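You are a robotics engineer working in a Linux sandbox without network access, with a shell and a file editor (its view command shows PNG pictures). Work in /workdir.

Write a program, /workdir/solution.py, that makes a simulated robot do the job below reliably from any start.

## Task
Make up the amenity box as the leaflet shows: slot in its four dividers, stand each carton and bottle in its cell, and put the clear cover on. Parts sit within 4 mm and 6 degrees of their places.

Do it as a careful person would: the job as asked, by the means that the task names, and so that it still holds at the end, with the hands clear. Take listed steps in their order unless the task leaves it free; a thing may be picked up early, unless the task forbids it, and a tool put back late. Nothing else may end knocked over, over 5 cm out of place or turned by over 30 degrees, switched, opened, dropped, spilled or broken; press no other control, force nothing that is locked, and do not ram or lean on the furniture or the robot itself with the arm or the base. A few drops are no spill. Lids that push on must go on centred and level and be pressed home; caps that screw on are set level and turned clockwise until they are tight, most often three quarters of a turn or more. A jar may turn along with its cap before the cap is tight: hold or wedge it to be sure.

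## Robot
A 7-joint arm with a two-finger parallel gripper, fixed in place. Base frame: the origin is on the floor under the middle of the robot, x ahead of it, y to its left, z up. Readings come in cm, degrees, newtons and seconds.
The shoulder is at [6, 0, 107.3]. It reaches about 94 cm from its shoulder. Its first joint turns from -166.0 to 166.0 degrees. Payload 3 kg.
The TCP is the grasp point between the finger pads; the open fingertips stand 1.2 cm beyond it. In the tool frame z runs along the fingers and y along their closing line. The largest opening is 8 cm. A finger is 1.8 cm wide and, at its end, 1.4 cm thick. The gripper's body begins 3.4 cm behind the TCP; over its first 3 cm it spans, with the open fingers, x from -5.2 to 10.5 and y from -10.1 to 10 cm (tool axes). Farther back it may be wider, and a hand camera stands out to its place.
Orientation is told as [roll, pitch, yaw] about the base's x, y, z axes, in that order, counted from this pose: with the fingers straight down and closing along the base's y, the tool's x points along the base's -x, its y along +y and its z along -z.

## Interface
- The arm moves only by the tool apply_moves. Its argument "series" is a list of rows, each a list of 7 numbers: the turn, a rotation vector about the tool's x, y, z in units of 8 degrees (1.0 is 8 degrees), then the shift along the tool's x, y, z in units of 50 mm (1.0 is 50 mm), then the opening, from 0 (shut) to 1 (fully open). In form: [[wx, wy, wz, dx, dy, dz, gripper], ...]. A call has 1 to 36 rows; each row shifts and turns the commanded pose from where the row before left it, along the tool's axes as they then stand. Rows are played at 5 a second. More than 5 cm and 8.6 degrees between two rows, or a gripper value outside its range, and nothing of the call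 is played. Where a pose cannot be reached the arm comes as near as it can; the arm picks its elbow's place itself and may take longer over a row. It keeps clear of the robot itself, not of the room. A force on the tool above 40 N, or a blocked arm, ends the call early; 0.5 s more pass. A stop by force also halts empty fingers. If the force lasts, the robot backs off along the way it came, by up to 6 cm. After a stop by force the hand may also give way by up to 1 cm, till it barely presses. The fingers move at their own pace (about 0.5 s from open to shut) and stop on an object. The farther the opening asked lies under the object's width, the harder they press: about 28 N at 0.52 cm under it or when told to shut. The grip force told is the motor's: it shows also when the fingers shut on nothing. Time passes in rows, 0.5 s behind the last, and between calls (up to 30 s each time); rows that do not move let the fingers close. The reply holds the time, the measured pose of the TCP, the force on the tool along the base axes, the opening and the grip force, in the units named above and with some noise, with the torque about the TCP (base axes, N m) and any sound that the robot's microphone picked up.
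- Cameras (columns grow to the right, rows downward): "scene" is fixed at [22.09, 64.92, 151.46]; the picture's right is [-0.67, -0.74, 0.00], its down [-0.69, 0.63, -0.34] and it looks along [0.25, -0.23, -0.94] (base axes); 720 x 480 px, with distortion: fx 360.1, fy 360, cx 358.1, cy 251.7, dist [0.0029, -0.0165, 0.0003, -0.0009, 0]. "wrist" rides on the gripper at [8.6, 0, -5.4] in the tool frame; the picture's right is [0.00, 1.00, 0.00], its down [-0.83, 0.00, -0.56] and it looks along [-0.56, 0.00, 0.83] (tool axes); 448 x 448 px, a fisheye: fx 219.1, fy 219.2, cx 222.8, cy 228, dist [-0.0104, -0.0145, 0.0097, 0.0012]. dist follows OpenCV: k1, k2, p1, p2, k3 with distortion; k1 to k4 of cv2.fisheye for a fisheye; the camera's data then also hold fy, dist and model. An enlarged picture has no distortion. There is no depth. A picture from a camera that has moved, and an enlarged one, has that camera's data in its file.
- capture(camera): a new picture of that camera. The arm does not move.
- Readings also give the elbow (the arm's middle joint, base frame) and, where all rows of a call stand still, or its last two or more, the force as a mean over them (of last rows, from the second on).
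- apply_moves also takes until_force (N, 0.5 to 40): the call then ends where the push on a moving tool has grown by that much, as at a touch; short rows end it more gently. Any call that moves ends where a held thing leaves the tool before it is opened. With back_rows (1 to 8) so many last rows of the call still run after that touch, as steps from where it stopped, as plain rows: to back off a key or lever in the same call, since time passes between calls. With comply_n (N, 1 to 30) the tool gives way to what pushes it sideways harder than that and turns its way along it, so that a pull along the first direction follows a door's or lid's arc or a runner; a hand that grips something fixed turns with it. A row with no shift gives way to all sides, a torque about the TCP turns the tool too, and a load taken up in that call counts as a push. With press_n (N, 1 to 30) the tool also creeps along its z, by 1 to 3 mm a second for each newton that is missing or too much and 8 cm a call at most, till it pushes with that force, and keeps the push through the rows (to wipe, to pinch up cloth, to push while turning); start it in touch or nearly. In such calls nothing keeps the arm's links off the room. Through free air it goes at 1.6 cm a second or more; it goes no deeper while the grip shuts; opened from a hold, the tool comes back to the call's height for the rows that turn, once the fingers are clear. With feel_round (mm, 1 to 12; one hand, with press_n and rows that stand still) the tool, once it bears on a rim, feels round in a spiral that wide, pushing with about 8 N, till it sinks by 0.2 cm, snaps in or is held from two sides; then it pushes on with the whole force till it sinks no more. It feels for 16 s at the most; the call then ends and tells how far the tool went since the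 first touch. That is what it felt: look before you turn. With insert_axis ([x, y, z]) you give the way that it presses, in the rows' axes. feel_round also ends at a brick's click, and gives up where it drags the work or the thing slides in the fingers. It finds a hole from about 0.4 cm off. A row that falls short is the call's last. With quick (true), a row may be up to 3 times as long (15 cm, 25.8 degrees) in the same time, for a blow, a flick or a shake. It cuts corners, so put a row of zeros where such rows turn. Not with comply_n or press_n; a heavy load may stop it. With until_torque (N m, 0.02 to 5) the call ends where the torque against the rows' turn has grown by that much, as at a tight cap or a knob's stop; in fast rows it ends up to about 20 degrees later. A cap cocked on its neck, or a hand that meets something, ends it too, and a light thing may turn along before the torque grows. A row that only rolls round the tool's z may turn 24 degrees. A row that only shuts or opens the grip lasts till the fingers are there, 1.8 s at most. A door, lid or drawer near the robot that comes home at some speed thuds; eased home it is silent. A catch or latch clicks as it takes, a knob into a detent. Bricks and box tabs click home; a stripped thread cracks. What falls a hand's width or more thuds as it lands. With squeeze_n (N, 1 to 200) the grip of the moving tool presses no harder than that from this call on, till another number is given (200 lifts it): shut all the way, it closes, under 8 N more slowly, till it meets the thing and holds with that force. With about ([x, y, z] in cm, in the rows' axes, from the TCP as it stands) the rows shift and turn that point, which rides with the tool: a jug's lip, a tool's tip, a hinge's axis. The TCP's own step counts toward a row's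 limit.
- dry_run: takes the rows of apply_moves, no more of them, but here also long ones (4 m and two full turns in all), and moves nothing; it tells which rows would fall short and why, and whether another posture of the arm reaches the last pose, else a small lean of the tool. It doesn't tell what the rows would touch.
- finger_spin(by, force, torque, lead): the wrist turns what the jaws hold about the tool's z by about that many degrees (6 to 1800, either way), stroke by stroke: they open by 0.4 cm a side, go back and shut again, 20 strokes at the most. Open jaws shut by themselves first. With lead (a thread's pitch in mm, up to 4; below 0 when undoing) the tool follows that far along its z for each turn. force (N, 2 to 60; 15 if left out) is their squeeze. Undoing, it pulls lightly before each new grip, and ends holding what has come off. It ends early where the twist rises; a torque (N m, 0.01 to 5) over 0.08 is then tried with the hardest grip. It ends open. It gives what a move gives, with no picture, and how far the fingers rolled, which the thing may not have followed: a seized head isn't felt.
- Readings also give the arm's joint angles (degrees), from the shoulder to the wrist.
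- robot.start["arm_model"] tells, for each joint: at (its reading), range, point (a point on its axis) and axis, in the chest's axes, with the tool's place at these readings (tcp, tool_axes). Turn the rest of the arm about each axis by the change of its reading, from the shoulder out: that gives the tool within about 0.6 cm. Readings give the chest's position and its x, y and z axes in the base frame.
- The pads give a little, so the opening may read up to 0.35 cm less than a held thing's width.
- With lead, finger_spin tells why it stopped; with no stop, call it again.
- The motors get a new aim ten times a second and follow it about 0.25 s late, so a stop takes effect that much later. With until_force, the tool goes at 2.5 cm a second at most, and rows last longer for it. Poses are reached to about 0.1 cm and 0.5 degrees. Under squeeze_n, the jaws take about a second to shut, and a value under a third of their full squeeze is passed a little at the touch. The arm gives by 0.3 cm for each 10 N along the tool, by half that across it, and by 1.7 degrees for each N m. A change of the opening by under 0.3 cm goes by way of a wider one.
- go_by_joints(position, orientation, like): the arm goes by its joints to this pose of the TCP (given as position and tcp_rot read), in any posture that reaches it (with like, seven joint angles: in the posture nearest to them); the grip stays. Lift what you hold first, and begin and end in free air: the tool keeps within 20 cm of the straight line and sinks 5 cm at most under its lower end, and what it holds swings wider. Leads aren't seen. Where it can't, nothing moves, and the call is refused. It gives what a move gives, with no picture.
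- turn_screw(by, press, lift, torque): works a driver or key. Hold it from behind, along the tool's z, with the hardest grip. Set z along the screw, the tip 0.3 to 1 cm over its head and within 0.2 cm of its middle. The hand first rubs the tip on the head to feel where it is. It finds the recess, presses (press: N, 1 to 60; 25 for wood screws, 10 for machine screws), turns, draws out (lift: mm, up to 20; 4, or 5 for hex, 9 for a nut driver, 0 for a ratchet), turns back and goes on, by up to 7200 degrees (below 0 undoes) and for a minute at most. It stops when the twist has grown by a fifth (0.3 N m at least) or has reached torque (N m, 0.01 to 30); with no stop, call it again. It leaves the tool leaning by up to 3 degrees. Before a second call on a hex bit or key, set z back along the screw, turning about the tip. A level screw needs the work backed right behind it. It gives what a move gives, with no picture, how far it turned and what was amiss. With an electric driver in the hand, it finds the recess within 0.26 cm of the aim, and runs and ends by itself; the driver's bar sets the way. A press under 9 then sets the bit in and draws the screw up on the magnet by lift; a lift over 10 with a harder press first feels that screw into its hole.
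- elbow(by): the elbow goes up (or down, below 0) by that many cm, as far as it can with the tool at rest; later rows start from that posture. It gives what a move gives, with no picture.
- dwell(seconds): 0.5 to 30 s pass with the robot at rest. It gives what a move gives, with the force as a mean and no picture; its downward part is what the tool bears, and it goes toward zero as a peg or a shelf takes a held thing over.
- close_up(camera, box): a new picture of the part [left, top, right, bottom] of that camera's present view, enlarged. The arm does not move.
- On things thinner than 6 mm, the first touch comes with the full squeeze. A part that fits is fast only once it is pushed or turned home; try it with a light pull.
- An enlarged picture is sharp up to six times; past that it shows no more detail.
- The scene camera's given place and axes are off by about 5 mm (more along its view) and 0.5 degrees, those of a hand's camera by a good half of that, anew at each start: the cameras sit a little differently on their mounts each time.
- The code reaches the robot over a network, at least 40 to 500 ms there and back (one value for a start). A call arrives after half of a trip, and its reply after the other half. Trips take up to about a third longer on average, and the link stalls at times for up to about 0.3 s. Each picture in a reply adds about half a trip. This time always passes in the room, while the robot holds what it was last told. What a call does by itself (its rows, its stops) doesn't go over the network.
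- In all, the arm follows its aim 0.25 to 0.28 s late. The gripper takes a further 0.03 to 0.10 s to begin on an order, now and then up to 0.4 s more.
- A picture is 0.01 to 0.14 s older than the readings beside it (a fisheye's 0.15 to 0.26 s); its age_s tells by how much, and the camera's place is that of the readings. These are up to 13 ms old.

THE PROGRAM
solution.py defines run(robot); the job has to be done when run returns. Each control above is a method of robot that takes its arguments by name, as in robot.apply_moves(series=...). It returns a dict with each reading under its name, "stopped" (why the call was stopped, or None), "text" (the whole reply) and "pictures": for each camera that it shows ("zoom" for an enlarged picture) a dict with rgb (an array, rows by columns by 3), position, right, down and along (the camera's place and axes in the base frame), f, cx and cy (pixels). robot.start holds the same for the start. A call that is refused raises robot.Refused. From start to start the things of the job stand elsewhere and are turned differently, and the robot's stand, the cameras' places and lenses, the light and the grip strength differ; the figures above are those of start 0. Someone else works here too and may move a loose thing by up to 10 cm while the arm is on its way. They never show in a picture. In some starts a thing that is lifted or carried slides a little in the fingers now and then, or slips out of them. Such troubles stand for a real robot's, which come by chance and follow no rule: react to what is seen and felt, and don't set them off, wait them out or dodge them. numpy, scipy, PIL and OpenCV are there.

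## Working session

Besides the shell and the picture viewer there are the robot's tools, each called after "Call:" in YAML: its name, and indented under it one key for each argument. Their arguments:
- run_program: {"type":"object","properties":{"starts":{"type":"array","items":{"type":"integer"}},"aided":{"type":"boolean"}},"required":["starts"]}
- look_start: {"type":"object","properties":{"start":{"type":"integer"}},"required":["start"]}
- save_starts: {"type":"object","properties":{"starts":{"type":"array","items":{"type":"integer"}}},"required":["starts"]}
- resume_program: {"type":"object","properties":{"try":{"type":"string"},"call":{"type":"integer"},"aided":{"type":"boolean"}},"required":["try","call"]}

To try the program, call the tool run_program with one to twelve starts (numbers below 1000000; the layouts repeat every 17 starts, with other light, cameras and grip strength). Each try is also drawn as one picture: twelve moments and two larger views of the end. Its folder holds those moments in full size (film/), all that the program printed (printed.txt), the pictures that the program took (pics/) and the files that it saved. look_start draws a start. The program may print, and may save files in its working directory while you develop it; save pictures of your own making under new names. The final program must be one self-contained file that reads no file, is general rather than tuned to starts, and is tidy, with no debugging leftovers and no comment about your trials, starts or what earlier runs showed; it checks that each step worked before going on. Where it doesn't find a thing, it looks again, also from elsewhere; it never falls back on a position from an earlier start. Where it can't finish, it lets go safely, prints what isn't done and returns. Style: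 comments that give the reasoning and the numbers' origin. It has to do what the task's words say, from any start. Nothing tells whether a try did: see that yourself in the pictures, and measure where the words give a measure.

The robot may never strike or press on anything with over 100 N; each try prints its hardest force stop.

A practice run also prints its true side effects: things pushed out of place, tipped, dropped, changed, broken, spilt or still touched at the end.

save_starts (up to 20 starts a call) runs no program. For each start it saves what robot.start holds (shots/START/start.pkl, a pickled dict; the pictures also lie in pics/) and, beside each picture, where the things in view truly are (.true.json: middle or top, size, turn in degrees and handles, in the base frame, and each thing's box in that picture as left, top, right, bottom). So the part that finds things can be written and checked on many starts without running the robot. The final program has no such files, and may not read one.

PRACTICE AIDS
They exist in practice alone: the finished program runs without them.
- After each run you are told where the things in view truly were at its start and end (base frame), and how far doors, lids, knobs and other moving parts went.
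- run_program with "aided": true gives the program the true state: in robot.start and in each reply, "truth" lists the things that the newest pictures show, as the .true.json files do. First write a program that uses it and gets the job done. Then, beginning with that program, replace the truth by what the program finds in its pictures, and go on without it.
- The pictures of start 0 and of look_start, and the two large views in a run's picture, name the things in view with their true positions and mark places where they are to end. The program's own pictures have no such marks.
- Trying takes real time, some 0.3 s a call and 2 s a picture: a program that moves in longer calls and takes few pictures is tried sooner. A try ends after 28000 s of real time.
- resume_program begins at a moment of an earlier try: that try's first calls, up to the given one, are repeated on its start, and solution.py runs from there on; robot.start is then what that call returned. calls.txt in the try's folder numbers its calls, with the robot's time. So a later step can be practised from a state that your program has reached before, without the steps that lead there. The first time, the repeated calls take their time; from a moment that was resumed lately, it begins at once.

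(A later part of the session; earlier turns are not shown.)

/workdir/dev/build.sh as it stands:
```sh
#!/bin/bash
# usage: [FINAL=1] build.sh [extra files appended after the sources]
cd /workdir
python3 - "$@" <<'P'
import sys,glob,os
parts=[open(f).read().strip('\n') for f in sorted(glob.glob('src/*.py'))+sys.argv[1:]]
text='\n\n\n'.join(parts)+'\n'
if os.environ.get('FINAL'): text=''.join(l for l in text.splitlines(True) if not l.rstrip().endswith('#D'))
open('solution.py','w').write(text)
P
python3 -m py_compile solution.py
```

```bash
cd /workdir && cat src/60_plan.py
```

```text
# ----------------------------------------------------------------------------------------------
# Choosing a grasp that suits both where a part is and where it is to go.
# ----------------------------------------------------------------------------------------------

LET_GO = 0.8  # how much the jaws open to let go
# A finger is too thick for the gap beside a carton, so a carton is let go once it is well inside its cell,
# and slides the rest of the way: this far at the most.
MAX_SLIDE = 1.8
MAX_BERTH = 81.0  # from the shoulder: as far as the fingers reach pointing straight down
HAND_CORNERS = np.concatenate([spread(*b.T) for b in hand_blocks(0)])

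# tool: the tool's pose in the part's frame. span, width: the most and the least that the part may measure between
# the pads, which differ if they meet it askew. thin: the fingertips have to feel for what the part lies on.
Grasp = collections.namedtuple("Grasp", "tool span width thin cost")
# A place to put a part: in the box, in the rack, or (with no holder) on the dresser.
Berth = collections.namedtuple("Berth", "cost pose holder")
Move = collections.namedtuple("Move", "part grasp opening berth")


@contextlib.contextmanager
def supposing(things, **state):
    """Changes what is known of the things while a plan is tried out."""
    before = [dict(vars(t)) for t in things]
    for thing in things:
        vars(thing).update(state)
    try:
        yield
    finally:
        for thing, was in zip(things, before):
            vars(thing).update(was)


def withdrawn(T, by):
    """The tool's pose T moved up along its pads."""
    return pose(by * unit(Z - T[:3, 1] * T[2, 1])) @ T


def holds(shape):
    """Where a shape can be held: a frame with z toward the hand and y the jaws' closing line, the shape's
    width there, how far the fingers have room below the frame, and a cost."""
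    if shape.cylinders:
        for yaw in range(0, 360, 15):  # by the cap or knob; the camera sees past the cover only if that hangs crosswise
            cost = 3 * abs(np.cos(np.radians(yaw))) * (shape is COVER)
            yield turn(Z, yaw) @ shift(z=shape.high[2]), 2 * shape.cylinders[-1][0], 1.7, cost
        if shape is BOTTLE:  # from the side, with the pads over its axis
            (body, _, _), (cap, _, _) = shape.cylinders
            for yaw, (radius, z), side in itertools.product(range(0, 360, 15), ((body, 2.7), (cap, 5.5)), (0, 180)):
                yield turn(Z, yaw) @ shift(0.6, 0, z) @ turn(Y, 90) @ turn(Z, side), 2 * radius, 0.6 + body, abs(z - 3) / 3
        return
    low, high = shape.blocks[0]
    for up, across in itertools.product((X, Y, Z, -X, -Y, -Z), repeat=2):
        axes = np.c_[np.cross(across, up), across, up]
        length, width, height = (high - low) @ np.abs(axes)
        if not across @ up and width < FULL_OPENING - 1.5:
            end = max(length / 2 - (0.6 if shape is SHORT else 1.2), 0)  # a leaning hand needs the small one's full height
            for offset in {s * min(step, end) for step in np.arange(0, 10, 1.5) for s in (1, -1)}:
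                unseen = length / 2 + offset > 10.8  # its end would lie past the camera's view
                cost = np.hypot(offset, max(0, height - 5) / 2) / 3 + width / 2 + 2 * unseen
                yield pose(shape.core, axes) @ shift(offset, 0, height / 2), width, height, cost


def only_pads_touch(shape, grasp):
    """Not the hand's body, nor a finger a rib or the bottle's shoulder, even if the hand lands 2.5 mm off."""
    return Obstacles([(shape.hulls, np.eye(4))]).clearance(hand_blocks(grasp.span + 0.4) + block(0.5, 0, 0.5), grasp.tool, 0.1) > 0


@functools.lru_cache(maxsize=None)
def square_grasps(shape):
    """The pads lie flat on the part, and the hand may pitch in the plane between them. The fingertips reach
    1.5 cm down the part, the height of the pads, or 1.1 where the hand has to stay higher."""
    stances = [(1.5, 0), (1.1, 0)] + [(1.5 + p / 300, s * p) for p in (10, 20, 30, 37, 45, 53, 60) for s in (1, -1)]
    grasps = []
    for (top, width, height, cost), (depth, pitch) in itertools.product(holds(shape), stances):
        dip = TIP * np.cos(np.radians(pitch)) + 0.9 * abs(np.sin(np.radians(pitch)))  # of the fingers' lowest corner
        tool = top @ tool_pose(max(TIP - depth, dip + 0.12 - height) * Z, 0, pitch * Y)
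        grasps.append(Grasp(tool, width, width, height < 1, cost + (depth < 1.5)))
    return [grasp for grasp in grasps if only_pads_touch(shape, grasp)]


def uprightness(hands):
    """For each pose of the hand, the cosine of its lean, and the height of its lowest corner."""
    return -hands[..., 2, 2], hands[..., 2, 3] + (hands[..., 2, :3] @ HAND_CORNERS.T).min(-1)


def turning_tools(part, rank, rest):
    """The tool's best few poses for taking the part from a rest of that rank, so as to set it down in a better one."""
    grasps = square_grasps(part.shape)
    tools = np.array([grasp.tool for grasp in grasps])
    down, lowest = uprightness(np.array([rest, *[T for other, T in part.rests() if other < rank]])[:, None] @ tools)
    ease = down * (lowest > -0.1)
    return tools[np.argsort([grasp.cost / 30 for grasp in grasps] - np.minimum(ease[0], ease[1:].max(0)))[:6]]


def random_tools(part, count):
    """Poses of the tool in the part's frame: from above, leaning by up to 40 degrees each way, the pads inside it."""
    low, high = part.shape.blocks[0]
    yaws = heading(footing(part.pose)[:3, 0]) + 90 * rng.integers(4, size=count) + rng.uniform(-45, 45, count) * rng.integers(2, size=count)
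    leans = rng.uniform(-40, 40, (count, 3)) * (rng.random((count, 3)) < [0.6, 0.6, 0])
    turns = Rotation.from_rotvec(yaws[:, None] * Z, degrees=True) * Rotation.from_rotvec(leans, degrees=True)
    axes = part.pose[:3, :3].T @ turns.as_matrix() @ DOWN
    return pose(rng.uniform(low, high, (count, 3)) - rng.random((count, 1)) * axes[:, :, 2], axes)


def rough_grasps(shape, tools):
    """For a block that is too far off or too hemmed in to be taken squarely: those of the tool's poses in which
    the pads would meet opposite faces of it. The jaws then either turn it square or hold it askew."""
    half, every = np.diff(shape.blocks[0], axis=0)[0] / 2, np.arange(len(tools))
    axes, places = tools[:, :3, :3], tools[:, :3, 3] - shape.core
    # Lines from pad to pad, kept 2 mm inside their outline; the first and last to meet the block give the contacts.
    starts = places[:, None] + spread(np.linspace(-0.7, 0.7, 6), [0], np.linspace(-0.5, TIP - 0.2, 7)) @ axes.transpose(0, 2, 1)
    way = axes[:, :, 1] + 1e-9
    t0, t1 = ((limit - starts) / way[:, None] for limit in (-half, half))
    enter, leave = np.minimum(t0, t1).max(2), np.maximum(t0, t1).min(2)
    hit = enter < leave
    first, last = np.where(hit, enter, 99).argmin(1), np.where(hit, leave, -99).argmax(1)
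    enter, leave = enter[every, first], leave[every, last]
    chords = starts[every, last] - starts[every, first] + (leave - enter)[:, None] * way
    askew = np.degrees(np.arccos(np.minimum(1, (np.abs(way) * (np.abs(chords) > 1.7 * half)).max(1))))
    places += (enter + leave)[:, None] / 2 * way
    costs = askew / 5 + 3 * (1 - hit.mean(1)) + np.linalg.norm(places, axis=1) / 3
    return [Grasp(pose(places[i] + shape.core, axes[i]), leave[i] - enter[i] + 0.2, 2 * half.min(), half.min() < 0.5, costs[i])
            for i in np.flatnonzero((hit.sum(1) > 3) & (askew < 60) & (leave - enter < FULL_OPENING - 1.5))]


class Planner(Bench):
    spoilt = ()  # poses of the hand at which something went wrong

    def strain(self, hands, slide=0.0):
        """For each pose of the hand, a cost for leaning and for nearing the arm's limits there or over it. It is
        infinite beyond those, more than slide deep in the dresser, and where the wrist would come down to the
        dresser: with a lean over 72 degrees, or the fingers pointing more outward than down."""
        arm, (down, lowest) = self.arm, uprightness(hands)
        outward = (hands[..., :2, 2] * unit(hands[..., :2, 3] - arm.shoulder[:2])).sum(-1)
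        lean = np.degrees(np.arccos(np.clip(down, -1, 1)))
        # The lean's cost grows faster than the lean, so that a regrasp's right angle is shared between its two ends.
        cost = (lean / 30 + (lean / 36) ** 2 + ((arm.spin(hands) - np.mean(SPIN_RANGE)) / 140) ** 4
                + np.maximum(0, arm.stretch(hands) - MAX_STRETCH + 2) / 2)
        for T in self.spoilt:  # within about 1 cm and 6 degrees
            cost = cost + 4 * (np.abs(hands - T) < [0.1, 0.1, 0.1, 1.0]).all((-2, -1))
        allowed = (lean < 72) & (outward < down + 0.02) & (lowest + slide > self.ground)
        return np.where(allowed & arm.reaches(hands) & arm.reaches(raised(hands, 8)), cost, np.inf)

    def room(self, obstacles, T, opening):
        """The hand's clearance on the way down to T; the last 2 mm are left to the sense of touch."""
        return obstacles.clearance(hand_blocks(opening), [withdrawn(T, z) for z in (0.2, 1.5, 4, 7)])

    def slide_for(self, obstacles, T, width, most):
        """How far over T the hand has to let go so as to touch nothing; infinite if that is more than most."""
        for slide in np.arange(0, most + 0.01, 0.15):
            if obstacles.clearance(hand_blocks(width + LET_GO), raised(T, slide), 0.2) > 0.1:
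                return slide if self.room(obstacles, raised(T, slide), width + LET_GO) > 0.1 else np.inf
        return np.inf

    def takes(self, part, options, least=0.2, count=500):
        """Up to count (cost, grasp, opening) with which the hand gets round the part where it is, with the least
        clearance given, cheapest first."""
        obstacles, takes = self.obstacles(part), []
        loose = Obstacles(self.solids(part, self.box, self.rack))
        hands = part.pose @ np.reshape([grasp.tool for grasp in options], (-1, 4, 4))
        costs = self.strain(hands) + [grasp.cost for grasp in options]
        for i in np.argsort(costs)[:np.isfinite(costs).sum()]:
            grasp = options[i]
            if obstacles.clearance(hand_blocks(grasp.span + 0.7), withdrawn(hands[i], 0.2), 0.2) < least:
                continue
            if grasp.span > grasp.width and not (only_pads_touch(part.shape, grasp)  # and they close on no other part
                                                 and loose.clearance(block(1.8, grasp.span, (-0.6, TIP))[None], hands[i]) > 0.1):
                continue
            for tightness, play in enumerate((1.8, 1.2, 0.7)):
                opening = min(grasp.span + play, FULL_OPENING)
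                room = self.room(obstacles, hands[i], opening)
                if room > least:
                    takes.append((costs[i] + tightness + 2 * max(0, 0.9 - room), grasp, opening))
                    break
            if len(takes) == count:
                break
        return sorted(takes, key=lambda take: take[0])

    def rough_takes(self, part):
        """As takes, by rough grasps. They are drawn at random, and then again round the best so far."""
        obstacles, takes = self.obstacles(part), []
        for _ in range(4):
            if takes:
                noise = rng.normal(0, [0.5, 0, 0.25, 0.05, 0.08, 0.08], (2000, 6))
                tools = np.array([grasp.tool for _, grasp, _ in takes])[rng.integers(min(len(takes), 30), size=len(noise))]
                tools = tools @ pose(noise[:, :3], Rotation.from_rotvec(noise[:, 3:]).as_matrix())
            else:
                tools = random_tools(part, 200000)
            hands = part.pose @ tools
            sunk = self.ground + 0.02 - uprightness(hands)[1]
            hands[:, 2, 3] += np.maximum(sunk, 0)
            hands = hands[(sunk < 1.5) & np.isfinite(self.strain(hands))]
            # The hand's body rules out most of them, and is quickly tested: it does not change with the opening.
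            clear = [some[obstacles.gaps(hand_blocks(0)[:-4], raised(some, 0.2), 0.2) > 0.1] for some in np.array_split(hands, 100) if len(some)]
            grasps = rough_grasps(part.shape, inverse(part.pose) @ np.concatenate([hands[:0], *clear])[:10000])
            takes = sorted(takes + self.takes(part, grasps, 0.1, 60), key=lambda take: take[0])
        return takes

    def choose(self, part, takes, berths):
        """The cheapest Move, or None. The costs only add up, so a pair is dropped as soon as it cannot win."""
        obstacles, best, least = self.obstacles(part), None, np.inf
        poses, prices = np.array([berth.pose for berth in berths]), np.array([berth.cost for berth in berths])
        for taking, grasp, opening in takes if berths else ():
            hands, most = poses @ grasp.tool, 0.3 if grasp.span == grasp.width else 1.0
            costs = taking + prices + self.strain(hands, most)
            for i in np.argsort(costs)[:40]:
                if costs[i] >= least:
                    break
                cost = costs[i] + 1.5 * self.slide_for(obstacles, hands[i], grasp.span, MAX_SLIDE if berths[i].holder is self.box else most)
                if cost < least:
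                    best, least = Move(part, grasp, opening, berths[i]), cost
        return best

    def places(self, part):
        """The part's place in the box, each way round that looks the same."""
        return [Berth(0, T, self.box) for T in part.alike(self.box.pose @ part.place)]

    def berths(self, part, rests, reserved=()):
        """Where the part can wait as in one of the (regrasps, pose) rests: in the rack's clips if it is thin enough,
        or on the dresser, well within the arm's reach and with room round it. reserved: more solids to stay clear of."""
        top, (length, depth) = self.top
        grid = top @ pose(spread(np.arange(-length, length, 2), np.arange(-depth, depth, 1.5), [0]))
        grid = grid[self.arm.polar(grid[:, :3, 3])[0] < MAX_BERTH]
        berths = []
        for (rank, rest), holder in itertools.product(rests, (self.rack, None)):
            corners = apply(rest, part.shape.corners)
            length, width, height = np.ptp(corners, axis=0)
            if holder and width < 1 and not holder.lost:
                spots = holder.pose @ (IN_RACK[:2] if length > FULL_OPENING else CLIPS)
            elif not holder and height < 12 * width:  # it stands as long as it is set down within 5 degrees
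                spots = np.concatenate([grid @ turn(Z, yaw) for yaw in range(0, 180, 15)])
                spots = spots[self.on_dresser(part.shape, spots @ rest, 2)]
            else:
                continue
            bulks = [(b if len(b) < 3 else np.array([[b.min((0, 1)), b.max((0, 1))]]), T) for b, T in self.solids(part, holder)]
            obstacles = Obstacles([*bulks, *reserved])
            room = 8 + obstacles.gaps(np.array([[corners.min(0) - 8, corners.max(0) + 8]]), spots, 2)
            # The fingers want 2.5 cm of room, and a leaning hand all it can get. A clip has to be hit to 1 mm.
            costs = (3 + 4 * bool(holder) + np.linalg.norm(spots[:, :3, 3] - part.pose[:3, 3], axis=1) / 10 + 3 * np.maximum(0, 2.5 - room)
                     + rank * (7 - room / 3) + np.maximum(0, self.arm.polar(spots[:, :3, 3])[0] - 75) / 2)
            drawn = np.argsort(costs + rng.exponential(6, len(costs)))  # mostly cheap ones, but from all over
            drawn = drawn[room[drawn] > 1.1][:600]
            poses, costs = np.concatenate([spots[drawn] @ turn(Z, yaw) @ rest for yaw in (0, 180)]), np.tile(costs[drawn], 2)
            if rank and len(poses):  # it will have to be turned from there
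                hands = (poses[:, None] @ turning_tools(part, rank, rest)).reshape(-1, 4, 4)
                strain = np.where(obstacles.gaps(hand_blocks(0)[:-4], hands) > 0.8, self.strain(hands, 0.3), np.inf)
                costs += np.minimum(strain.reshape(len(poses), -1).min(1) / 2, 12)
            berths += [Berth(cost, T, holder) for cost, T in zip(costs, poses)]
        return berths

    def plan(self, part, stops=3, reserved=(), takes=None):
        """The first Move on a way into the box by as few stops as will do, and that many at the most; or None.
        With solids to get out of the way of, it is a move to a stop."""
        takes = takes or self.takes(part, square_grasps(part.shape))
        # In the hand a long divider shows only edge on, so the fit along its slots rests on its being taken up level.
        unsure = part.shape in (PLAIN, GROOVED) and abs(part.pose[2, 0]) > 0.03
        if not (reserved or unsure) and (move := self.choose(part, takes, self.places(part))):
            return move
        for later in range(stops if takes else 0):
            berths = self.berths(part, [rest for rest in part.rests() if rest[0] <= later], reserved)
            for _ in range(4):
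                if not (move := self.choose(part, takes, berths)):
                    break
                with supposing([part], pose=move.berth.pose, holder=None):
                    if self.plan(part, later):
                        return move
                berths = [b for b in berths if not np.less(gap(b.pose, move.berth.pose), (6, 50)).all()]
        return None

    def plan_fishing(self, part):
        """A Move that lifts the part out by a rough grasp and lays it, just as it is, where there is room."""
        if part.shape.cylinders:
            return None
        return self.choose(part, self.rough_takes(part), self.berths(part, [(part.pose[2, 2] < 0.9, part.grounded(part.pose))]))

    def plan_clearing(self, part, planner):
        """A Move that takes another loose part out of the way of the one that the planner would make without them."""
        near = Obstacles([(part.shape.hulls, part.pose)]).clearance
        loose = [p for p in self.standing([part]) if p in self.parts and p.holder is not self.box and near(p.shape.hulls, p.pose, 12) < 12]
        with supposing(loose, lost=True):
            move = planner(part)
        if move:
            hands = [(hand_blocks(move.opening), withdrawn(T @ move.grasp.tool, z)) for T in (part.pose, move.berth.pose) for z in (0, 3)]
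            room = Obstacles(hands).clearance
            for other in sorted(loose, key=lambda p: room(p.shape.hulls, p.pose)):
                if room(other.shape.hulls, other.pose) < 0.5:
                    # The only other slot that takes the grooved divider is its own.
                    if move := self.plan(other, 0) if other.shape is GROOVED else self.plan(other, 2, hands):
                        return move
        return None

    def next_move(self, part):
        for planner in (self.plan, self.plan_fishing):
            if move := planner(part) or self.plan_clearing(part, planner):
                return move
        part.lost = True
        raise Trouble(f"there is no way to take hold of the {part.name}")

    def roomier_box(self):
        """The least shift and turn of the box that lets the hand pass the leaflet at each place still to be filled;
        None if it passes already, or if nothing near is free. The box stays within 4 cm and 15 degrees."""
        leaflet = Obstacles([(LEAFLET_BULK, self.leaflet.pose)])
        others = Obstacles(self.solids(self.box, *[p for p in self.parts if p.holder is self.box]))
        hands = [[p.place @ tool_pose((0, 0, p.shape.high[2] - 0.3), yaw) for yaw in (0, 180)]
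                 for p in self.parts if not p.packed and p.shape in (PLAIN, GROOVED, DENTAL)]
        moves = spread(np.arange(-3, 3.1, 0.5), np.arange(-4, 4.1, 0.5), np.arange(-15, 16, 5))
        costs = np.hypot(moves[:, 0], moves[:, 1]) + np.abs(moves[:, 2]) / 8
        for room in (0.8, 0.3):
            for x, y, yaw in moves[np.argsort(costs)]:
                T = self.box.pose @ shift(x, y) @ turn(Z, yaw)
                if all(max(leaflet.clearance(hand_blocks(3), T @ H) for H in pair) > 0.3 + room / 2 * any((x, y, yaw)) for pair in hands):
                    if not any((x, y, yaw)):
                        return None
                    if np.hypot(x, y) <= 4 and self.on_dresser(BOX, T, 1) and others.clearance(BOX.hulls[:1], T) > room:
                        return T
        return None

    def plan_dragging(self):
        """If the box needs more room: where to, and the tool's pose on one of its long walls with the jaws' opening."""
        goal = self.roomier_box()
        if goal is None:
            return None
        obstacles = self.obstacles(self.box, *[p for p in self.parts if p.holder is self.box])
        inside = Obstacles([(p.shape.hulls, p.pose) for p in self.parts if p.holder is self.box] + [(BOX.hulls[:2], self.box.pose)])
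        tools = [tool_pose((x, side * (INNER_Y + WALL / 2), RIM - 0.3), yaw)
                 for x in (0, -1.5, 1, -6.5, 4.8) for side in (-1, 1) for yaw in (0, 180)]  # clear of the ribs
        for opening in (WALL + 1.4, WALL + 0.7):
            for tool in sorted(tools, key=lambda tool: self.strain(self.box.pose @ tool) + abs(tool[0, 3]) / 3):
                if (all(self.strain(T @ tool) < np.inf and self.room(obstacles, T @ tool, opening) > 0.3 for T in (self.box.pose, goal))
                        and self.room(inside, self.box.pose @ tool, opening) > 0.2):
                    return goal, tool, opening
        return None
```

```bash
cd /workdir && cat src/70_hand.py src/80_main.py; cat dev/h.py dev/e9.py
```

```text
# ----------------------------------------------------------------------------------------------
# Handling one part: taking it, carrying it, lowering it into its place.
# ----------------------------------------------------------------------------------------------

# Cartons keep their shape up to 18 N and stay dented after 30; the bottles get the same care.
SOFT, SOFT_GRIP, FIRM_GRIP = (*CARTONS, BOTTLE), 12, 28
TOUCH = 4  # N: just over the noise of the force reading, and enough for a slot's lead-in to steer a part
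PRESS_HOME = 12  # N


def faces_held(shape, held, opening):
    """The axis of a block that lies along the jaws' closing line, as far as their opening tells; None if it is askew."""
    sizes = np.ptp(shape.blocks[0], axis=0)
    along = np.abs(held[1, :3]) * (sizes - 0.35 < opening) * (opening < sizes + 0.05)
    return int(along.argmax()) if along.max() > 0.3 else None


class Handler(Planner):
    grasp = None  # the last one taken
    jammed = False  # the load would not go in, so it may not sit in the hand as it seems to

    def sight(self, thing, slide=0.7):
        """Looks closely from where the hand is, and notes the thing's pose; or that it is no longer about where it was."""
        if thing.holder:
            self.sight(thing.holder)
        view, screens = self.eye.close(apply(thing.pose, thing.shape.corners)), self.screens(thing)
        swivel = thing.swivel(thing.pose, slide)
        spans = (slide, 0.15, 0, 6, 0, swivel / 2) if thing.holder else (slide, slide, 0, 0, 0, swivel)  # it can lean in a clip
        T, share = refit([view], thing.shape, thing.pose, np.divide(spans, 3), spans, screens, footing(thing.pose))
        note(f"sight {thing.name[:7]} {share:.2f} {thing.looks([view], T, screens):.2f}", untwist(inverse(thing.pose) @ T) * [10, 10, 10, 57.3, 57.3, 57.3])  #D
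        if not share:  # hidden from here, so the jaws will have to tell
            return
        # The colours count for less here: seen this steeply, a part's side mirrors its surroundings.
        if share < 0.5 or thing.looks([view], T, screens) < 0.12:
            thing.lost = True
            raise Trouble(f"the {thing.name} is no longer where it was")
        if thing.holder:  # the jaws will set it straight again
            T = T @ turn(X, -np.degrees(untwist(inverse(thing.pose) @ T)[3]))
        self.move(thing, T)

    def mishap(self, thing, hand, what):
        """Notes that the hand's pose did not work out, and that the thing needs a new look."""
        self.spoilt, thing.lost = (*self.spoilt, hand), True
        return Trouble(what)

    def take_hold(self, thing, grasp, opening):
        """Brings the open jaws round the thing, after a last look from 4 cm over it, and shuts them."""
        arm, goal = self.arm, thing.pose @ grasp.tool
        over = max(0.3, apply(thing.pose, thing.shape.corners)[:, 2].max() - goal[2, 3])
        arm.grip = opening / FULL_OPENING
        self.go(withdrawn(goal, over + 4.2))
        self.sight(thing)
        goal = thing.pose @ grasp.tool
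        arm.follow([withdrawn(goal, over + 2.2)] * 2)
        if arm.follow([withdrawn(goal, 0.4 * grasp.thin)], step=0.4, rest=1, until_force=6) and grasp.thin:
            arm.follow([withdrawn(goal, -0.25)], step=0.08, until_force=TOUCH - 1)
        note("reach", untwist(inverse(goal) @ arm.at)[:3] * 10, arm.force) if grasp.thin or gap(arm.at, goal)[0] > 0.2 else 0  #D
        if gap(arm.at, goal)[0] > 0.4:
            arm.follow([withdrawn(goal, over + 2.2)], 0.8)
            raise self.mishap(thing, goal, f"the hand touched something on its way to the {thing.name}")
        arm.set_opening(0, squeeze_n=SOFT_GRIP if thing.shape in SOFT else FIRM_GRIP)
        arm.play(arm.still(2))
        note(f"closed {arm.opening} of {grasp.span:.2f}")  #D
        squared = grasp.span > grasp.width and faces_held(thing.shape, inverse(grasp.tool), arm.opening) is not None
        if not (squared or max(0.15, grasp.span - 0.6) < arm.opening < grasp.span + 0.25):  # the pads give by up to 0.35
            arm.set_opening(opening)
            arm.follow([withdrawn(goal, over + 2.2)], 0.8)
            raise self.mishap(thing, goal, f"the jaws did not shut on the {thing.name}")
        self.grasp, self.jammed = grasp, False

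    def pick(self, part, grasp, opening):
        arm = self.arm
        self.take_hold(part, grasp, opening)
        # The pads centre the part between them and square it up; the rest of the landing's error stays.
        held = twist(untwist(inverse(arm.at) @ part.pose @ grasp.tool) * [1, 0, 1, 0, 1, 0]) @ inverse(grasp.tool)
        self.load, part.holder, part.packed = (part, held), None, False
        arm.follow([withdrawn(arm.at, 1.2)], 0.4, exact=False)  # slowly out of a clip or slot, which may pull it aside
        self.check_load()
        arm.follow([raised(arm.at, max(0, self.travel_height(arm.at) - arm.at[2, 3]))], 3.0)
        self.check_load()

    def check_load(self):
        """Makes sure that the part is still held. True if it has just turned square between the pads."""
        arm, (part, held), grasp = self.arm, self.load, self.grasp
        if arm.opening < max(0.15, grasp.width - 0.5) or "left the tool" in (arm.reply["stopped"] or ""):
            part.pose, part.lost, self.load = arm.at @ held, True, None
            note("SLIP", part.name, part.pose[:3, 3] - self.ground * Z, arm.reply["clock"])  #D
            arm.set_opening(grasp.span + LET_GO)
            raise Trouble(f"the {part.name} slipped out of the fingers")
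        if grasp.span == grasp.width or (axis := faces_held(part.shape, held, arm.opening)) is None:
            return False
        normal = held[:3, axis] * np.sign(held[1, axis])
        held = turn(unit(np.cross(normal, Y)), angle(normal, Y)) @ held
        self.load = part, shift(y=-apply(held, part.shape.core)[1]) @ held
        self.grasp = grasp._replace(span=arm.opening, width=arm.opening)
        note("squared", axis, arm.opening)  #D
        return True

    def carry(self, path, step=3.0, **options):
        """As Arm.follow, and makes sure that the part is still held as it was."""
        arrived = self.arm.follow(path, step, **options)
        if self.check_load():
            raise Trouble(f"the {self.load[0].name} turned in the jaws")
        return arrived

    def bring(self, goal):
        if not self.carry(self.route(goal), rest=2):
            raise Trouble(f"the move was stopped: {self.arm.reply['stopped']}")

    def measure_load(self):
        """Finds how the part sits in the hand now, since it may slide and pivot between the pads. Returns the pictures."""
        part, held = self.load
        corners = apply(held, part.shape.corners)
        crops = [corners]
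        if part.shape.size[0] > 12 > 3 * np.ptp(corners[:, 1]):  # seen edge on, its ends need enlarging one by one
            crops = [np.r_[end, end + 3 * side * held[:3, 0] + 1.5 * Y, end - 1.5 * Y] for end, side in ((corners[:4], 1), (corners[4:], -1))]
        views = [self.eye.close(apply(self.arm.at, np.r_[crop, crop + 0.8 * Z])) for crop in crops]
        hand, screens = views[0].hand, self.screens(part)
        down = unit(hand[:3, 1] * hand[2, 1] - Z)  # in the plane of the pads
        pivot = pose(hand[:3, 3], np.c_[np.cross(hand[:3, 1], down), hand[:3, 1], down])
        # The pads fix a flat part's heading. The cover's could change, but it showed better on the dresser than it does here.
        swivel, most = (0, 6) if part.shape is COVER else [0.7 * bool(part.period)] * 2
        colours = part.colours if len(crops) > 1 else ()  # or an edge behind it may pass for its narrow end

        def trial(move, spans, slack):
            T, share = fit(views, part.shape, pivot @ move @ inverse(pivot) @ hand @ held, spans, screens, pivot, colours, slack)
            moved = np.linalg.norm(apply(T, part.shape.middle) - apply(hand @ held, part.shape.middle))
            return share + 0.1 * part.looks(views, T, screens) - 0.12 * moved, T

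        score, T = trial(np.eye(4), (0.15, 0.1, 0.1, 0.7, 1.5, swivel), 0.5)
        # Its parallel edges give many near fits, so a slide is searched piecemeal. It has to fit clearly better,
        # and the more so the longer it is: false fits 1 cm along the line of sight gain up to 0.12.
        slid = max((trial(shift(z=z) @ turn(Y, pitch), (0.5, 0.05, 0.3, 0.5, 3, most), 3 if colours else 0.5)
                    for z in (-0.3, 0.15, 0.6, 1.05) for pitch in (-9, -4.5, 0, 4.5, 9)), key=lambda t: t[0])
        note(f"load {score:.2f} {slid[0]:.2f}", *[untwist(inverse(hand) @ P @ inverse(held)) * [10, 10, 10, 57.3, 57.3, 57.3] for P in (T, slid[1])[:1 + (slid[0] > score + 0.03)]])  #D
        if slid[0] > max(score + 0.03, 0.68):
            score, T = slid
        if score > 0.4:
            self.load = part, inverse(hand) @ T
        return views

    def measure(self, holder, views=()):
        """Measures where the box or the rack stands, in the views and a new one. Returns them all."""
        views, cover = [*views, self.eye.close(apply(holder.pose, holder.shape.corners))], self.parts[-1]
        if holder is cover.holder or self.load and self.load[0] is cover:
            # Through the cover the box is too faint to be measured. The contents tell whether it has stayed put:
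            # then about 0.7 of their edges show, and 1 cm off only 0.4.
            shares = [fit(views, p.shape, p.pose, (0.15, 0.1, 0, 1, 0, 0.3), self.screens(p))[1] for p in self.parts if p.shape in SOFT]
            T, share, least = holder.pose, np.mean(shares), 0.53
        else:
            T, share = refit(views, holder.shape, holder.pose, (0.12, 0.12, 0, 0, 0, 0.6), (0.8, 0.8, 0, 0, 0, 3), self.screens(holder))
            least = 0.45
        note(f"{holder.name} {share:.2f}", untwist(inverse(holder.pose) @ T)[[0, 1, 5]] * [10, 10, 57.3])  #D
        if share < least:
            holder.lost = True
            raise Trouble(f"the {holder.name} is no longer where it was")
        self.move(holder, T)
        return views

    def put_in(self, holder, place):
        """Lowers the held part into a place in the box or the rack, given in that one's frame, and lets go."""
        arm, part = self.arm, self.load[0]

        def hand_at(height, aside=np.eye(4)):
            return raised(holder.pose @ place @ aside, height) @ inverse(self.load[1])

        # Heights over its seat: where the part meets the holder's walls, its tallest content, and anything at all.
        seat = apply(holder.pose @ place, part.shape.corners)[:, 2].min()
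        tops = [apply(t.pose, t.shape.corners)[:, 2].max() - seat for t in (holder, *self.parts) if holder in (t, t.holder)]
        walls, over = tops[0], max(tops)
        entry = walls if holder is self.rack or part.shape in (PLAIN, GROOVED) else over if part.shape is COVER else SHEET_HEIGHT
        self.bring(hand_at(over + 2.5))
        self.measure(holder, self.measure_load())
        play = 0.2 if part.shape is COVER else 0.1  # how far off a part may be and still go in
        nudges = [shift(y=play), turn(Z, 5 * play), shift(x=play)]  # the turn moves the ends of a long part as far
        for aside in (np.eye(4), np.eye(4), *[way for nudge in nudges for way in (nudge, inverse(nudge))]):
            self.carry([hand_at(over + 1.0)] * 2)
            self.carry([hand_at(entry + 0.8)], 0.4, rest=1, until_force=TOUCH)
            self.measure(holder, self.measure_load())
            slide = self.slide_for(self.obstacles(), hand_at(0), self.grasp.span, MAX_SLIDE + 0.3 if holder is self.box else 0.5)
            if slide == np.inf:
                break
            self.carry([hand_at(entry + 0.5, aside)], 0.2)
            inside = max(slide, walls - 0.7)
            for _ in range(2):  # the slot's lead-in may push hard enough for one stop
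                if self.carry([hand_at(inside, aside)], 0.1, until_force=TOUCH):
                    break
                note("stop", arm.force, arm.reply["torque"])  #D
            self.measure_load()
            miss = apply(arm.at @ self.load[1], part.shape.corners) - apply(raised(holder.pose @ place, inside), part.shape.corners)
            note(f"slide {slide:.2f} high {miss[:, 2].min():.2f} {miss[:, 2].max():.2f}", arm.force)  #D
            if miss[:, 2].max() > 0.4:
                continue
            if slide < inside:
                self.carry([hand_at(slide or -0.15, aside)], 0.2, until_force=TOUCH)
                note("end", (inverse(holder.pose @ place) @ arm.at @ self.load[1])[:3, 3] * 10, arm.force)  #D
            if part.shape is COVER:
                self.carry([raised(arm.at, -0.6)], 0.1, until_force=PRESS_HOME - TOUCH)
                note("pressed", (inverse(holder.pose @ place) @ arm.at @ self.load[1])[:3, 3] * 10, arm.force)  #D
            part.holder = holder
            return self.let_go(holder.pose @ place)
        self.spoilt, self.jammed = (*self.spoilt, hand_at(0)), True
        raise Trouble(f"the {part.name} does not go into the {holder.name} as it is held")

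    def set_down(self, T):
        """Lowers the held part till it touches the dresser at T, and lets go."""
        self.bring(raised(T, 2.5) @ inverse(self.load[1]))
        self.measure_load()
        goal = T @ inverse(self.load[1])
        if self.carry([raised(goal, 1.0)], 0.4, rest=1, until_force=TOUCH):
            self.carry([raised(goal, -0.4)], 0.1, until_force=TOUCH)
        note("set down", (self.arm.at - goal)[:3, 3] * 10, self.arm.force)  #D
        self.let_go(T)

    def let_go(self, T):
        """Opens just enough, and draws the fingers up off the part, which is expected to settle at T."""
        arm, part = self.arm, self.load[0]
        arm.set_opening(max(arm.opening, self.grasp.width) + LET_GO)
        part.pose, self.load = T, None
        arm.follow([withdrawn(arm.at, 2.5 + max(0, apply(T, part.shape.corners)[:, 2].max() - arm.at[2, 3]))], 0.8)

    def look_in(self, part):
        """Looks into the box from two sides, so that heights show, and notes whether the part sits in its place."""
        radius, bearing = self.arm.polar(self.box.pose[:3, 3])
        views, whole = [], []
        for spin in sorted((-50, 50), key=lambda spin: abs(spin - self.arm.spin(self.arm.at))):
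            self.go(self.clear_of_things(tool_pose(self.arm.around(radius - 3, bearing, self.ground + 15), bearing + spin)))
            whole = self.measure(self.box, whole)
            views.append(self.eye.close(apply(part.pose, part.shape.corners)))
        screens, pitch, swivel = self.screens(part), np.clip(60 / part.shape.size[0], 3, 6), 2 * bool(part.period)
        T, share = refit(views, part.shape, part.pose, (0.2, 0.2, 0.05, 2.5, 0.5, swivel), (0.3, 0.3, 0.7, 3, pitch, swivel), screens)
        miss = np.abs(apply(T, part.shape.corners) - apply(part.pose, part.shape.corners)).max(0)
        note(f"look_in {share:.2f} {part.looks(views, T, screens):.2f}", untwist(inverse(part.pose) @ T) * [10, 10, 10, 57.3, 57.3, 57.3], miss * 10)  #D
        part.packed = share > 0.55 and miss[2] < 0.3
        if not part.packed:
            part.holder, part.lost = None, True
            raise Trouble(f"the {part.name} does not sit in its place")

    def drag_box(self, goal, tool, opening):
        """Slides the box over the dresser by a wall."""
        arm = self.arm
        self.take_hold(self.box, Grasp(tool, WALL, WALL, False, 0), opening)
        held = inverse(arm.at) @ self.box.pose
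        arm.follow([goal @ inverse(held)], step=0.3, rest=1, until_force=12)
        T = arm.at @ held
        self.move(self.box, footing(raised(T, self.ground - T[2, 3])))
        arm.set_opening(WALL + LET_GO)
        arm.follow([raised(arm.at, 4.5)], 0.8, rest=2)
        self.sight(self.box)
# ----------------------------------------------------------------------------------------------
# The job.
# ----------------------------------------------------------------------------------------------

MAX_STEPS = 30  # for one part: it takes two if all goes well, and up to six more to recover from a fall
MAX_REPEATS = 4  # of the same trouble with one part


class Packer(Handler):
    def advance(self, part):
        """Takes the next step toward having the part in its place, whatever state things are in."""
        doubtful = [t for t in (self.box, part.holder, part) if t and t.lost]
        if self.rack.lost and part in self.parts[:len(IN_RACK)]:
            doubtful = [self.rack]
        if doubtful:
            self.search(doubtful[0])
        elif self.load:
            self.unload(part)
        elif part.holder is self.box:
            self.look_in(part)
        elif plan := self.plan_dragging():
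            self.drag_box(*plan)
        else:
            self.perform(self.next_move(part))

    def perform(self, move):
        part, (_, T, holder) = move.part, move.berth
        place = holder and inverse(holder.pose) @ T
        note("MOVE", part.name, move.grasp.tool[:3, 3], f"w{move.grasp.span:.1f}/{move.opening:.1f}", lean_of(part.pose @ move.grasp.tool)[:2], lean_of(T @ move.grasp.tool)[:2], holder and holder.name, T[2, :3].round())  #D
        if not self.load:
            self.pick(part, move.grasp, move.opening)
            if self.grasp is not move.grasp:  # it turned square in the jaws, so the plan no longer holds
                return
        if holder:
            self.put_in(holder, place)
        else:
            self.set_down(T)
        if holder is not self.box and not self.look_for(part, part.pose, 4):
            part.holder, part.lost = None, True
            raise Trouble(f"the {part.name} did not stay where it was set down")

    def unload(self, wanted=None):
        """Plans anew for the part in the hand: on toward the box if it is wanted and the grasp allows, else to any berth."""
        part, held = self.load
        part.pose = self.arm.at @ held
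        takes = [(0, self.grasp._replace(tool=inverse(held)), self.arm.opening)]
        move = (part is wanted and not self.jammed and self.plan(part, takes=takes)
                or self.choose(part, takes, self.berths(part, [*part.rests(), (3, part.grounded(part.pose))])))
        if not move:
            raise Trouble(f"there is nowhere to set the {part.name} down")
        self.perform(move)

    def attempt(self, step, *arguments):
        """Takes the step. Returns what went wrong, if anything did."""
        try:
            step(*arguments)
        except (Trouble, self.robot.Refused) as trouble:
            print(f"Setback: {trouble}")
            return str(trouble)
        return None

    def pack(self, part):
        troubles = collections.Counter()
        for _ in range(MAX_STEPS):
            troubles.update(filter(None, [self.attempt(self.advance, part)]))
            if part.packed or MAX_REPEATS in troubles.values():
                break
        note("==", part.name, part.packed, self.arm.reply["clock"])  #D
        return part.packed

    def prepare(self):
        """Finds every thing, as the hand has to steer clear of them all."""
        if all(self.attempt(self.survey) for _ in range(3)):
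            return False
        save(self, "survey")  #D
        for thing in (self.rack, *self.parts[len(IN_RACK):]):
            for _ in range(2):
                if thing.lost:
                    self.attempt(self.search, thing)
        return True

    def work(self):
        dividers, contents, cover = self.parts[:len(IN_RACK)], self.parts[len(IN_RACK):-1], self.parts[-1]
        if not (self.prepare() and all(map(self.pack, dividers))):
            return
        for part in contents:
            if not self.pack(part):  # the others can still go in, once it is known what is in their way
                if self.load and self.attempt(self.unload):
                    return
                if part.lost:
                    self.attempt(self.search, part)
        if all(part.packed for part in contents):
            self.pack(cover)

    def finish(self):
        """Sets down whatever is still held, and draws the hand back clear of everything."""
        for _ in range(2):
            if self.load:
                self.attempt(self.unload)
        if not self.load:
            self.arm.grip = 1.0
        bearing = self.arm.polar(self.arm.at[:3, 3])[1]
        self.attempt(self.go, tool_pose(self.arm.around(50, bearing, self.ground + 25), bearing))


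def run(robot):
    packer = Packer(robot)
    packer.work()
    packer.finish()
    undone = [part.name for part in packer.parts if not part.packed]
    print(f"Not in place: {', '.join(undone)}." if undone else "The box is made up.")
import pickle, time
np.set_printoptions(precision=1,suppress=True,linewidth=170)
CUR=[]
import builtins
def note(*a):
    with open('log.txt','a') as f: builtins.print('   ',CUR[0].n if CUR else '',*a,file=f)
LAST=['']
def print(*a,**k):
    note('##',*a); s=' '.join(map(str,a))
    if s!=LAST[0]: builtins.print(CUR[0].n if CUR else '',s[:100],flush=True)
    LAST[0]=s
class Counted:
    def __init__(s,robot): s._r=robot; s.n=0; s.start=robot.start; s.Refused=robot.Refused; s.truth=None; CUR[:]=[s]
    def __getattr__(s,k):
        f=getattr(s._r,k)
        def g(**kw):
            s.n+=1; r=f(**kw)
            if r.get('truth'): s.truth=r['truth']
            if r.get('stopped') and 'as much as was asked' not in r['stopped']: note('STOP',r['stopped'][:200],r['contact_force'],r['torque'],r['gripper_width'])
            if any('reach' in key for key in r): note('SHORT',[(key,r[key]) for key in r if 'reach' in key],np.round(r['joint angles']))
            if r.get('sound') or 'thud' in r.get('text',''): note('SOUND',r.get('sound'))
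            return r
        return g
SHOTS=[]
_view=Eye.view
def _v(self,p):
    v=_view(self,p); SHOTS.append(dict(p,rgb=cv2.imencode('.webp',p['rgb'],[cv2.IMWRITE_WEBP_QUALITY,97])[1],tag=str(self.robot.n),hand=v.hand,width=v.opening,fix=self.mount.fix.copy(),wood=self.mount.wood.copy(),truth=self.robot.truth,
        things=[(None if t.lost else t.pose,t.holder and t.holder.name) for t in (BENCH[0].leaflet,BENCH[0].box,BENCH[0].rack,*BENCH[0].parts)],load=BENCH[0].load and (BENCH[0].parts.index(BENCH[0].load[0]),BENCH[0].load[1]))); return v
Eye.view=_v
BENCH=[]
_init=Bench.__init__
def _i(self,robot): _init(self,robot); BENCH[:]=[self]
Bench.__init__=_i
PLAINS=('ground','top','width')
def save(b,tag):
    st=dict(start={k:v for k,v in b.robot.start.items()},n=b.robot.n,fix=b.eye.mount.fix,wood=b.eye.mount.wood,grip=b.arm.grip,bias=b.arm.bias,**{k:getattr(b,k,None) for k in PLAINS},
        things=[dict(pose=t.pose,holder=t.holder and t.holder.name,lost=t.lost,packed=t.packed) for t in (b.leaflet,b.box,b.rack,*b.parts)],load=b.load and (b.parts.index(b.load[0]),b.load[1]),reply={k:v for k,v in b.arm.reply.items() if k!='pictures'})
    if tag!='survey': st['start']=dict(st['start'],pictures={'wrist':st['start']['pictures']['wrist']})
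    pickle.dump(st,open(f'state_{tag}.pkl','wb')); note(f'[state {tag} at call {b.robot.n}]')
def restore(robot,path,cls):
    st=pickle.load(open(path,'rb')); r=Counted(robot); r.start=st['start']; r.n=st['n']; b=cls(r)
    b.eye.mount.fix,b.eye.mount.wood,b.arm.grip,b.arm.bias=[st[k] for k in('fix','wood','grip','bias')]
    for k in PLAINS: setattr(b,k,st.get(k))
    for t,d in zip((b.leaflet,b.box,b.rack,*b.parts),st['things']): vars(t).update(d if isinstance(d,dict) else dict(pose=d[0],holder='rack' if t in b.parts[:4] else None)); t.lost=isinstance(d,dict) and d.get('lost',False); t.holder=t.holder and getattr(b,t.holder)
    b.rack.shape=RACK; b.load=st['load'] and (b.parts[st['load'][0]],st['load'][1]); b.arm.take(st['reply'])
    return b
def dump(): pickle.dump(SHOTS,open('shots.pkl','wb'))
_run=run
def run(robot):
    try: _run(Counted(robot))
    finally: dump()
```

```bash
cd /workdir && cat dev/lg.sh; dev/lg.sh 034_start143 100 425 170 | head -120; dev/build.sh dev/h.py dev/e9.py
```

```text
#!/bin/bash
# lg.sh RUN from to
awk -v a=$2 -v b=$3 '$1>=a && $1<=b' /workdir/runs/*$1/log.txt | sed 's/  */ /g; s/-0\. /0 /g; s/0\. /0 /g' | cut -c1-${4:-170}
 104 INJECTED 7 0.0
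 104 SLIP left short divider [30.3 59.8 7.9] 198.9
 105 ## Setback: the left short divider slipped out of the fingers
 115 locate left sh 0.45
 115 sup [12.]
 144 locate left sh 0.40
 144 sup [14.]
 144 ## Setback: the left short divider is nowhere to be seen
 154 locate left sh 0.51
 154 sup [21.]
 154 -> [30.1 60.5 1.7] [-0.8 -9.8 1.6]
 154 ## Setback: there is no way to take hold of the left short divider
 164 locate left sh 0.42
 164 sup [9.]
 193 locate left sh 0.39
 193 sup [13.]
 193 ## Setback: the left short divider is nowhere to be seen
 203 locate left sh 0.43
 203 sup [15.]
 231 locate left sh 0.40
 231 sup [11.]
 231 ## Setback: the left short divider is nowhere to be seen
 241 locate left sh 0.39
 241 sup [14.]
 269 locate left sh 0.39
 269 sup [12.]
 269 ## Setback: the left short divider is nowhere to be seen
 269 == left short divider False 589.6
 269 ## FAILED left short divider
 279 locate left sh 0.39
 279 sup [13.]
 307 locate left sh 0.41
 307 sup [9.]
 307 ## Setback: the left short divider is nowhere to be seen
 307 MOVE right short divider [0 0 2.9] w0.4/2.2 [0 0.] [0 0.] box [0 0 1.]
 309 sight rack 0.70 0.93 [-0.3 0.3 0 0 0 -0.1]
 310 sight right s 0.88 0.70 [ 0.7 0.2 0 -0.2 0 0 ]
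 314 closed 0.36 of 0.40
 318 SOUND None
 319 INJECTED 10 0.01
 319 SLIP right short divider [35.7 58.2 8.1] 706.2
 320 ## Setback: the right short divider slipped out of the fingers
 330 locate right s 0.45
 330 sup [10.]
 359 locate right s 0.41
 359 sup [16.]
 359 -> [30.1 60.5 1.7] [ 1. 9.8 -1.5]
 359 ## Setback: there is no way to take hold of the right short divider
 369 locate right s 0.46
 369 sup [23.]
 369 -> [30.2 60.4 1.7] [-1.2 -9.8 1.5]
 369 ## Setback: there is no way to take hold of the right short divider
 379 locate right s 0.41
 379 sup [17.]
 379 -> [30.1 60.5 2.1] [2.2 9.1 3.4]
 379 ## Setback: there is no way to take hold of the right short divider
 389 locate right s 0.45
 389 sup [16.]
 389 -> [29.9 60.5 2.7] [-5.8 7.5 -3.1]
 389 MOVE right short divider [-0.6 1.2 1.4] w3.3/5.1 [15.9 3.3] [15.9 3.3] None [-1. 1. -0.]
 391 sight right s 0.57 0.86 [-5.1 -2.2 4. -3. 3.9 -1.6]
 394 reach [-0.9 -0.1 0.7] [-0.8 -0.1 1.1]
 396 closed 0.0 of 3.27
 398 ## Setback: the jaws did not shut on the right short divider
 408 locate right s 0.50
 408 sup [19.]
 408 -> [30.9 59.3 2.7] [-7.2 -6.7 1.6]
 408 MOVE right short divider [-0.9 -1.4 1.6] w3.2/5.0 [8.9 2.1] [ 0 45.] None [-1. 0 0.]
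 410 sight right s 0.52 0.48 [-2.3 1.9 -2.5 -3.2 -2.9 0.7]
 412 reach [ 0.7 -0.1 -8.4] [ 0.4 -0.6 0.5]
 413 ## Setback: the hand touched something on its way to the right short divider
 423 locate right s 0.49
 423 sup [20.]
 423 -> [30.9 59.7 1.8] [-2.2 9.7 -0.5]
 423 ## Setback: there is no way to take hold of the right short divider
 423 == right short divider False 1045.7
 423 ## FAILED right short divider
```

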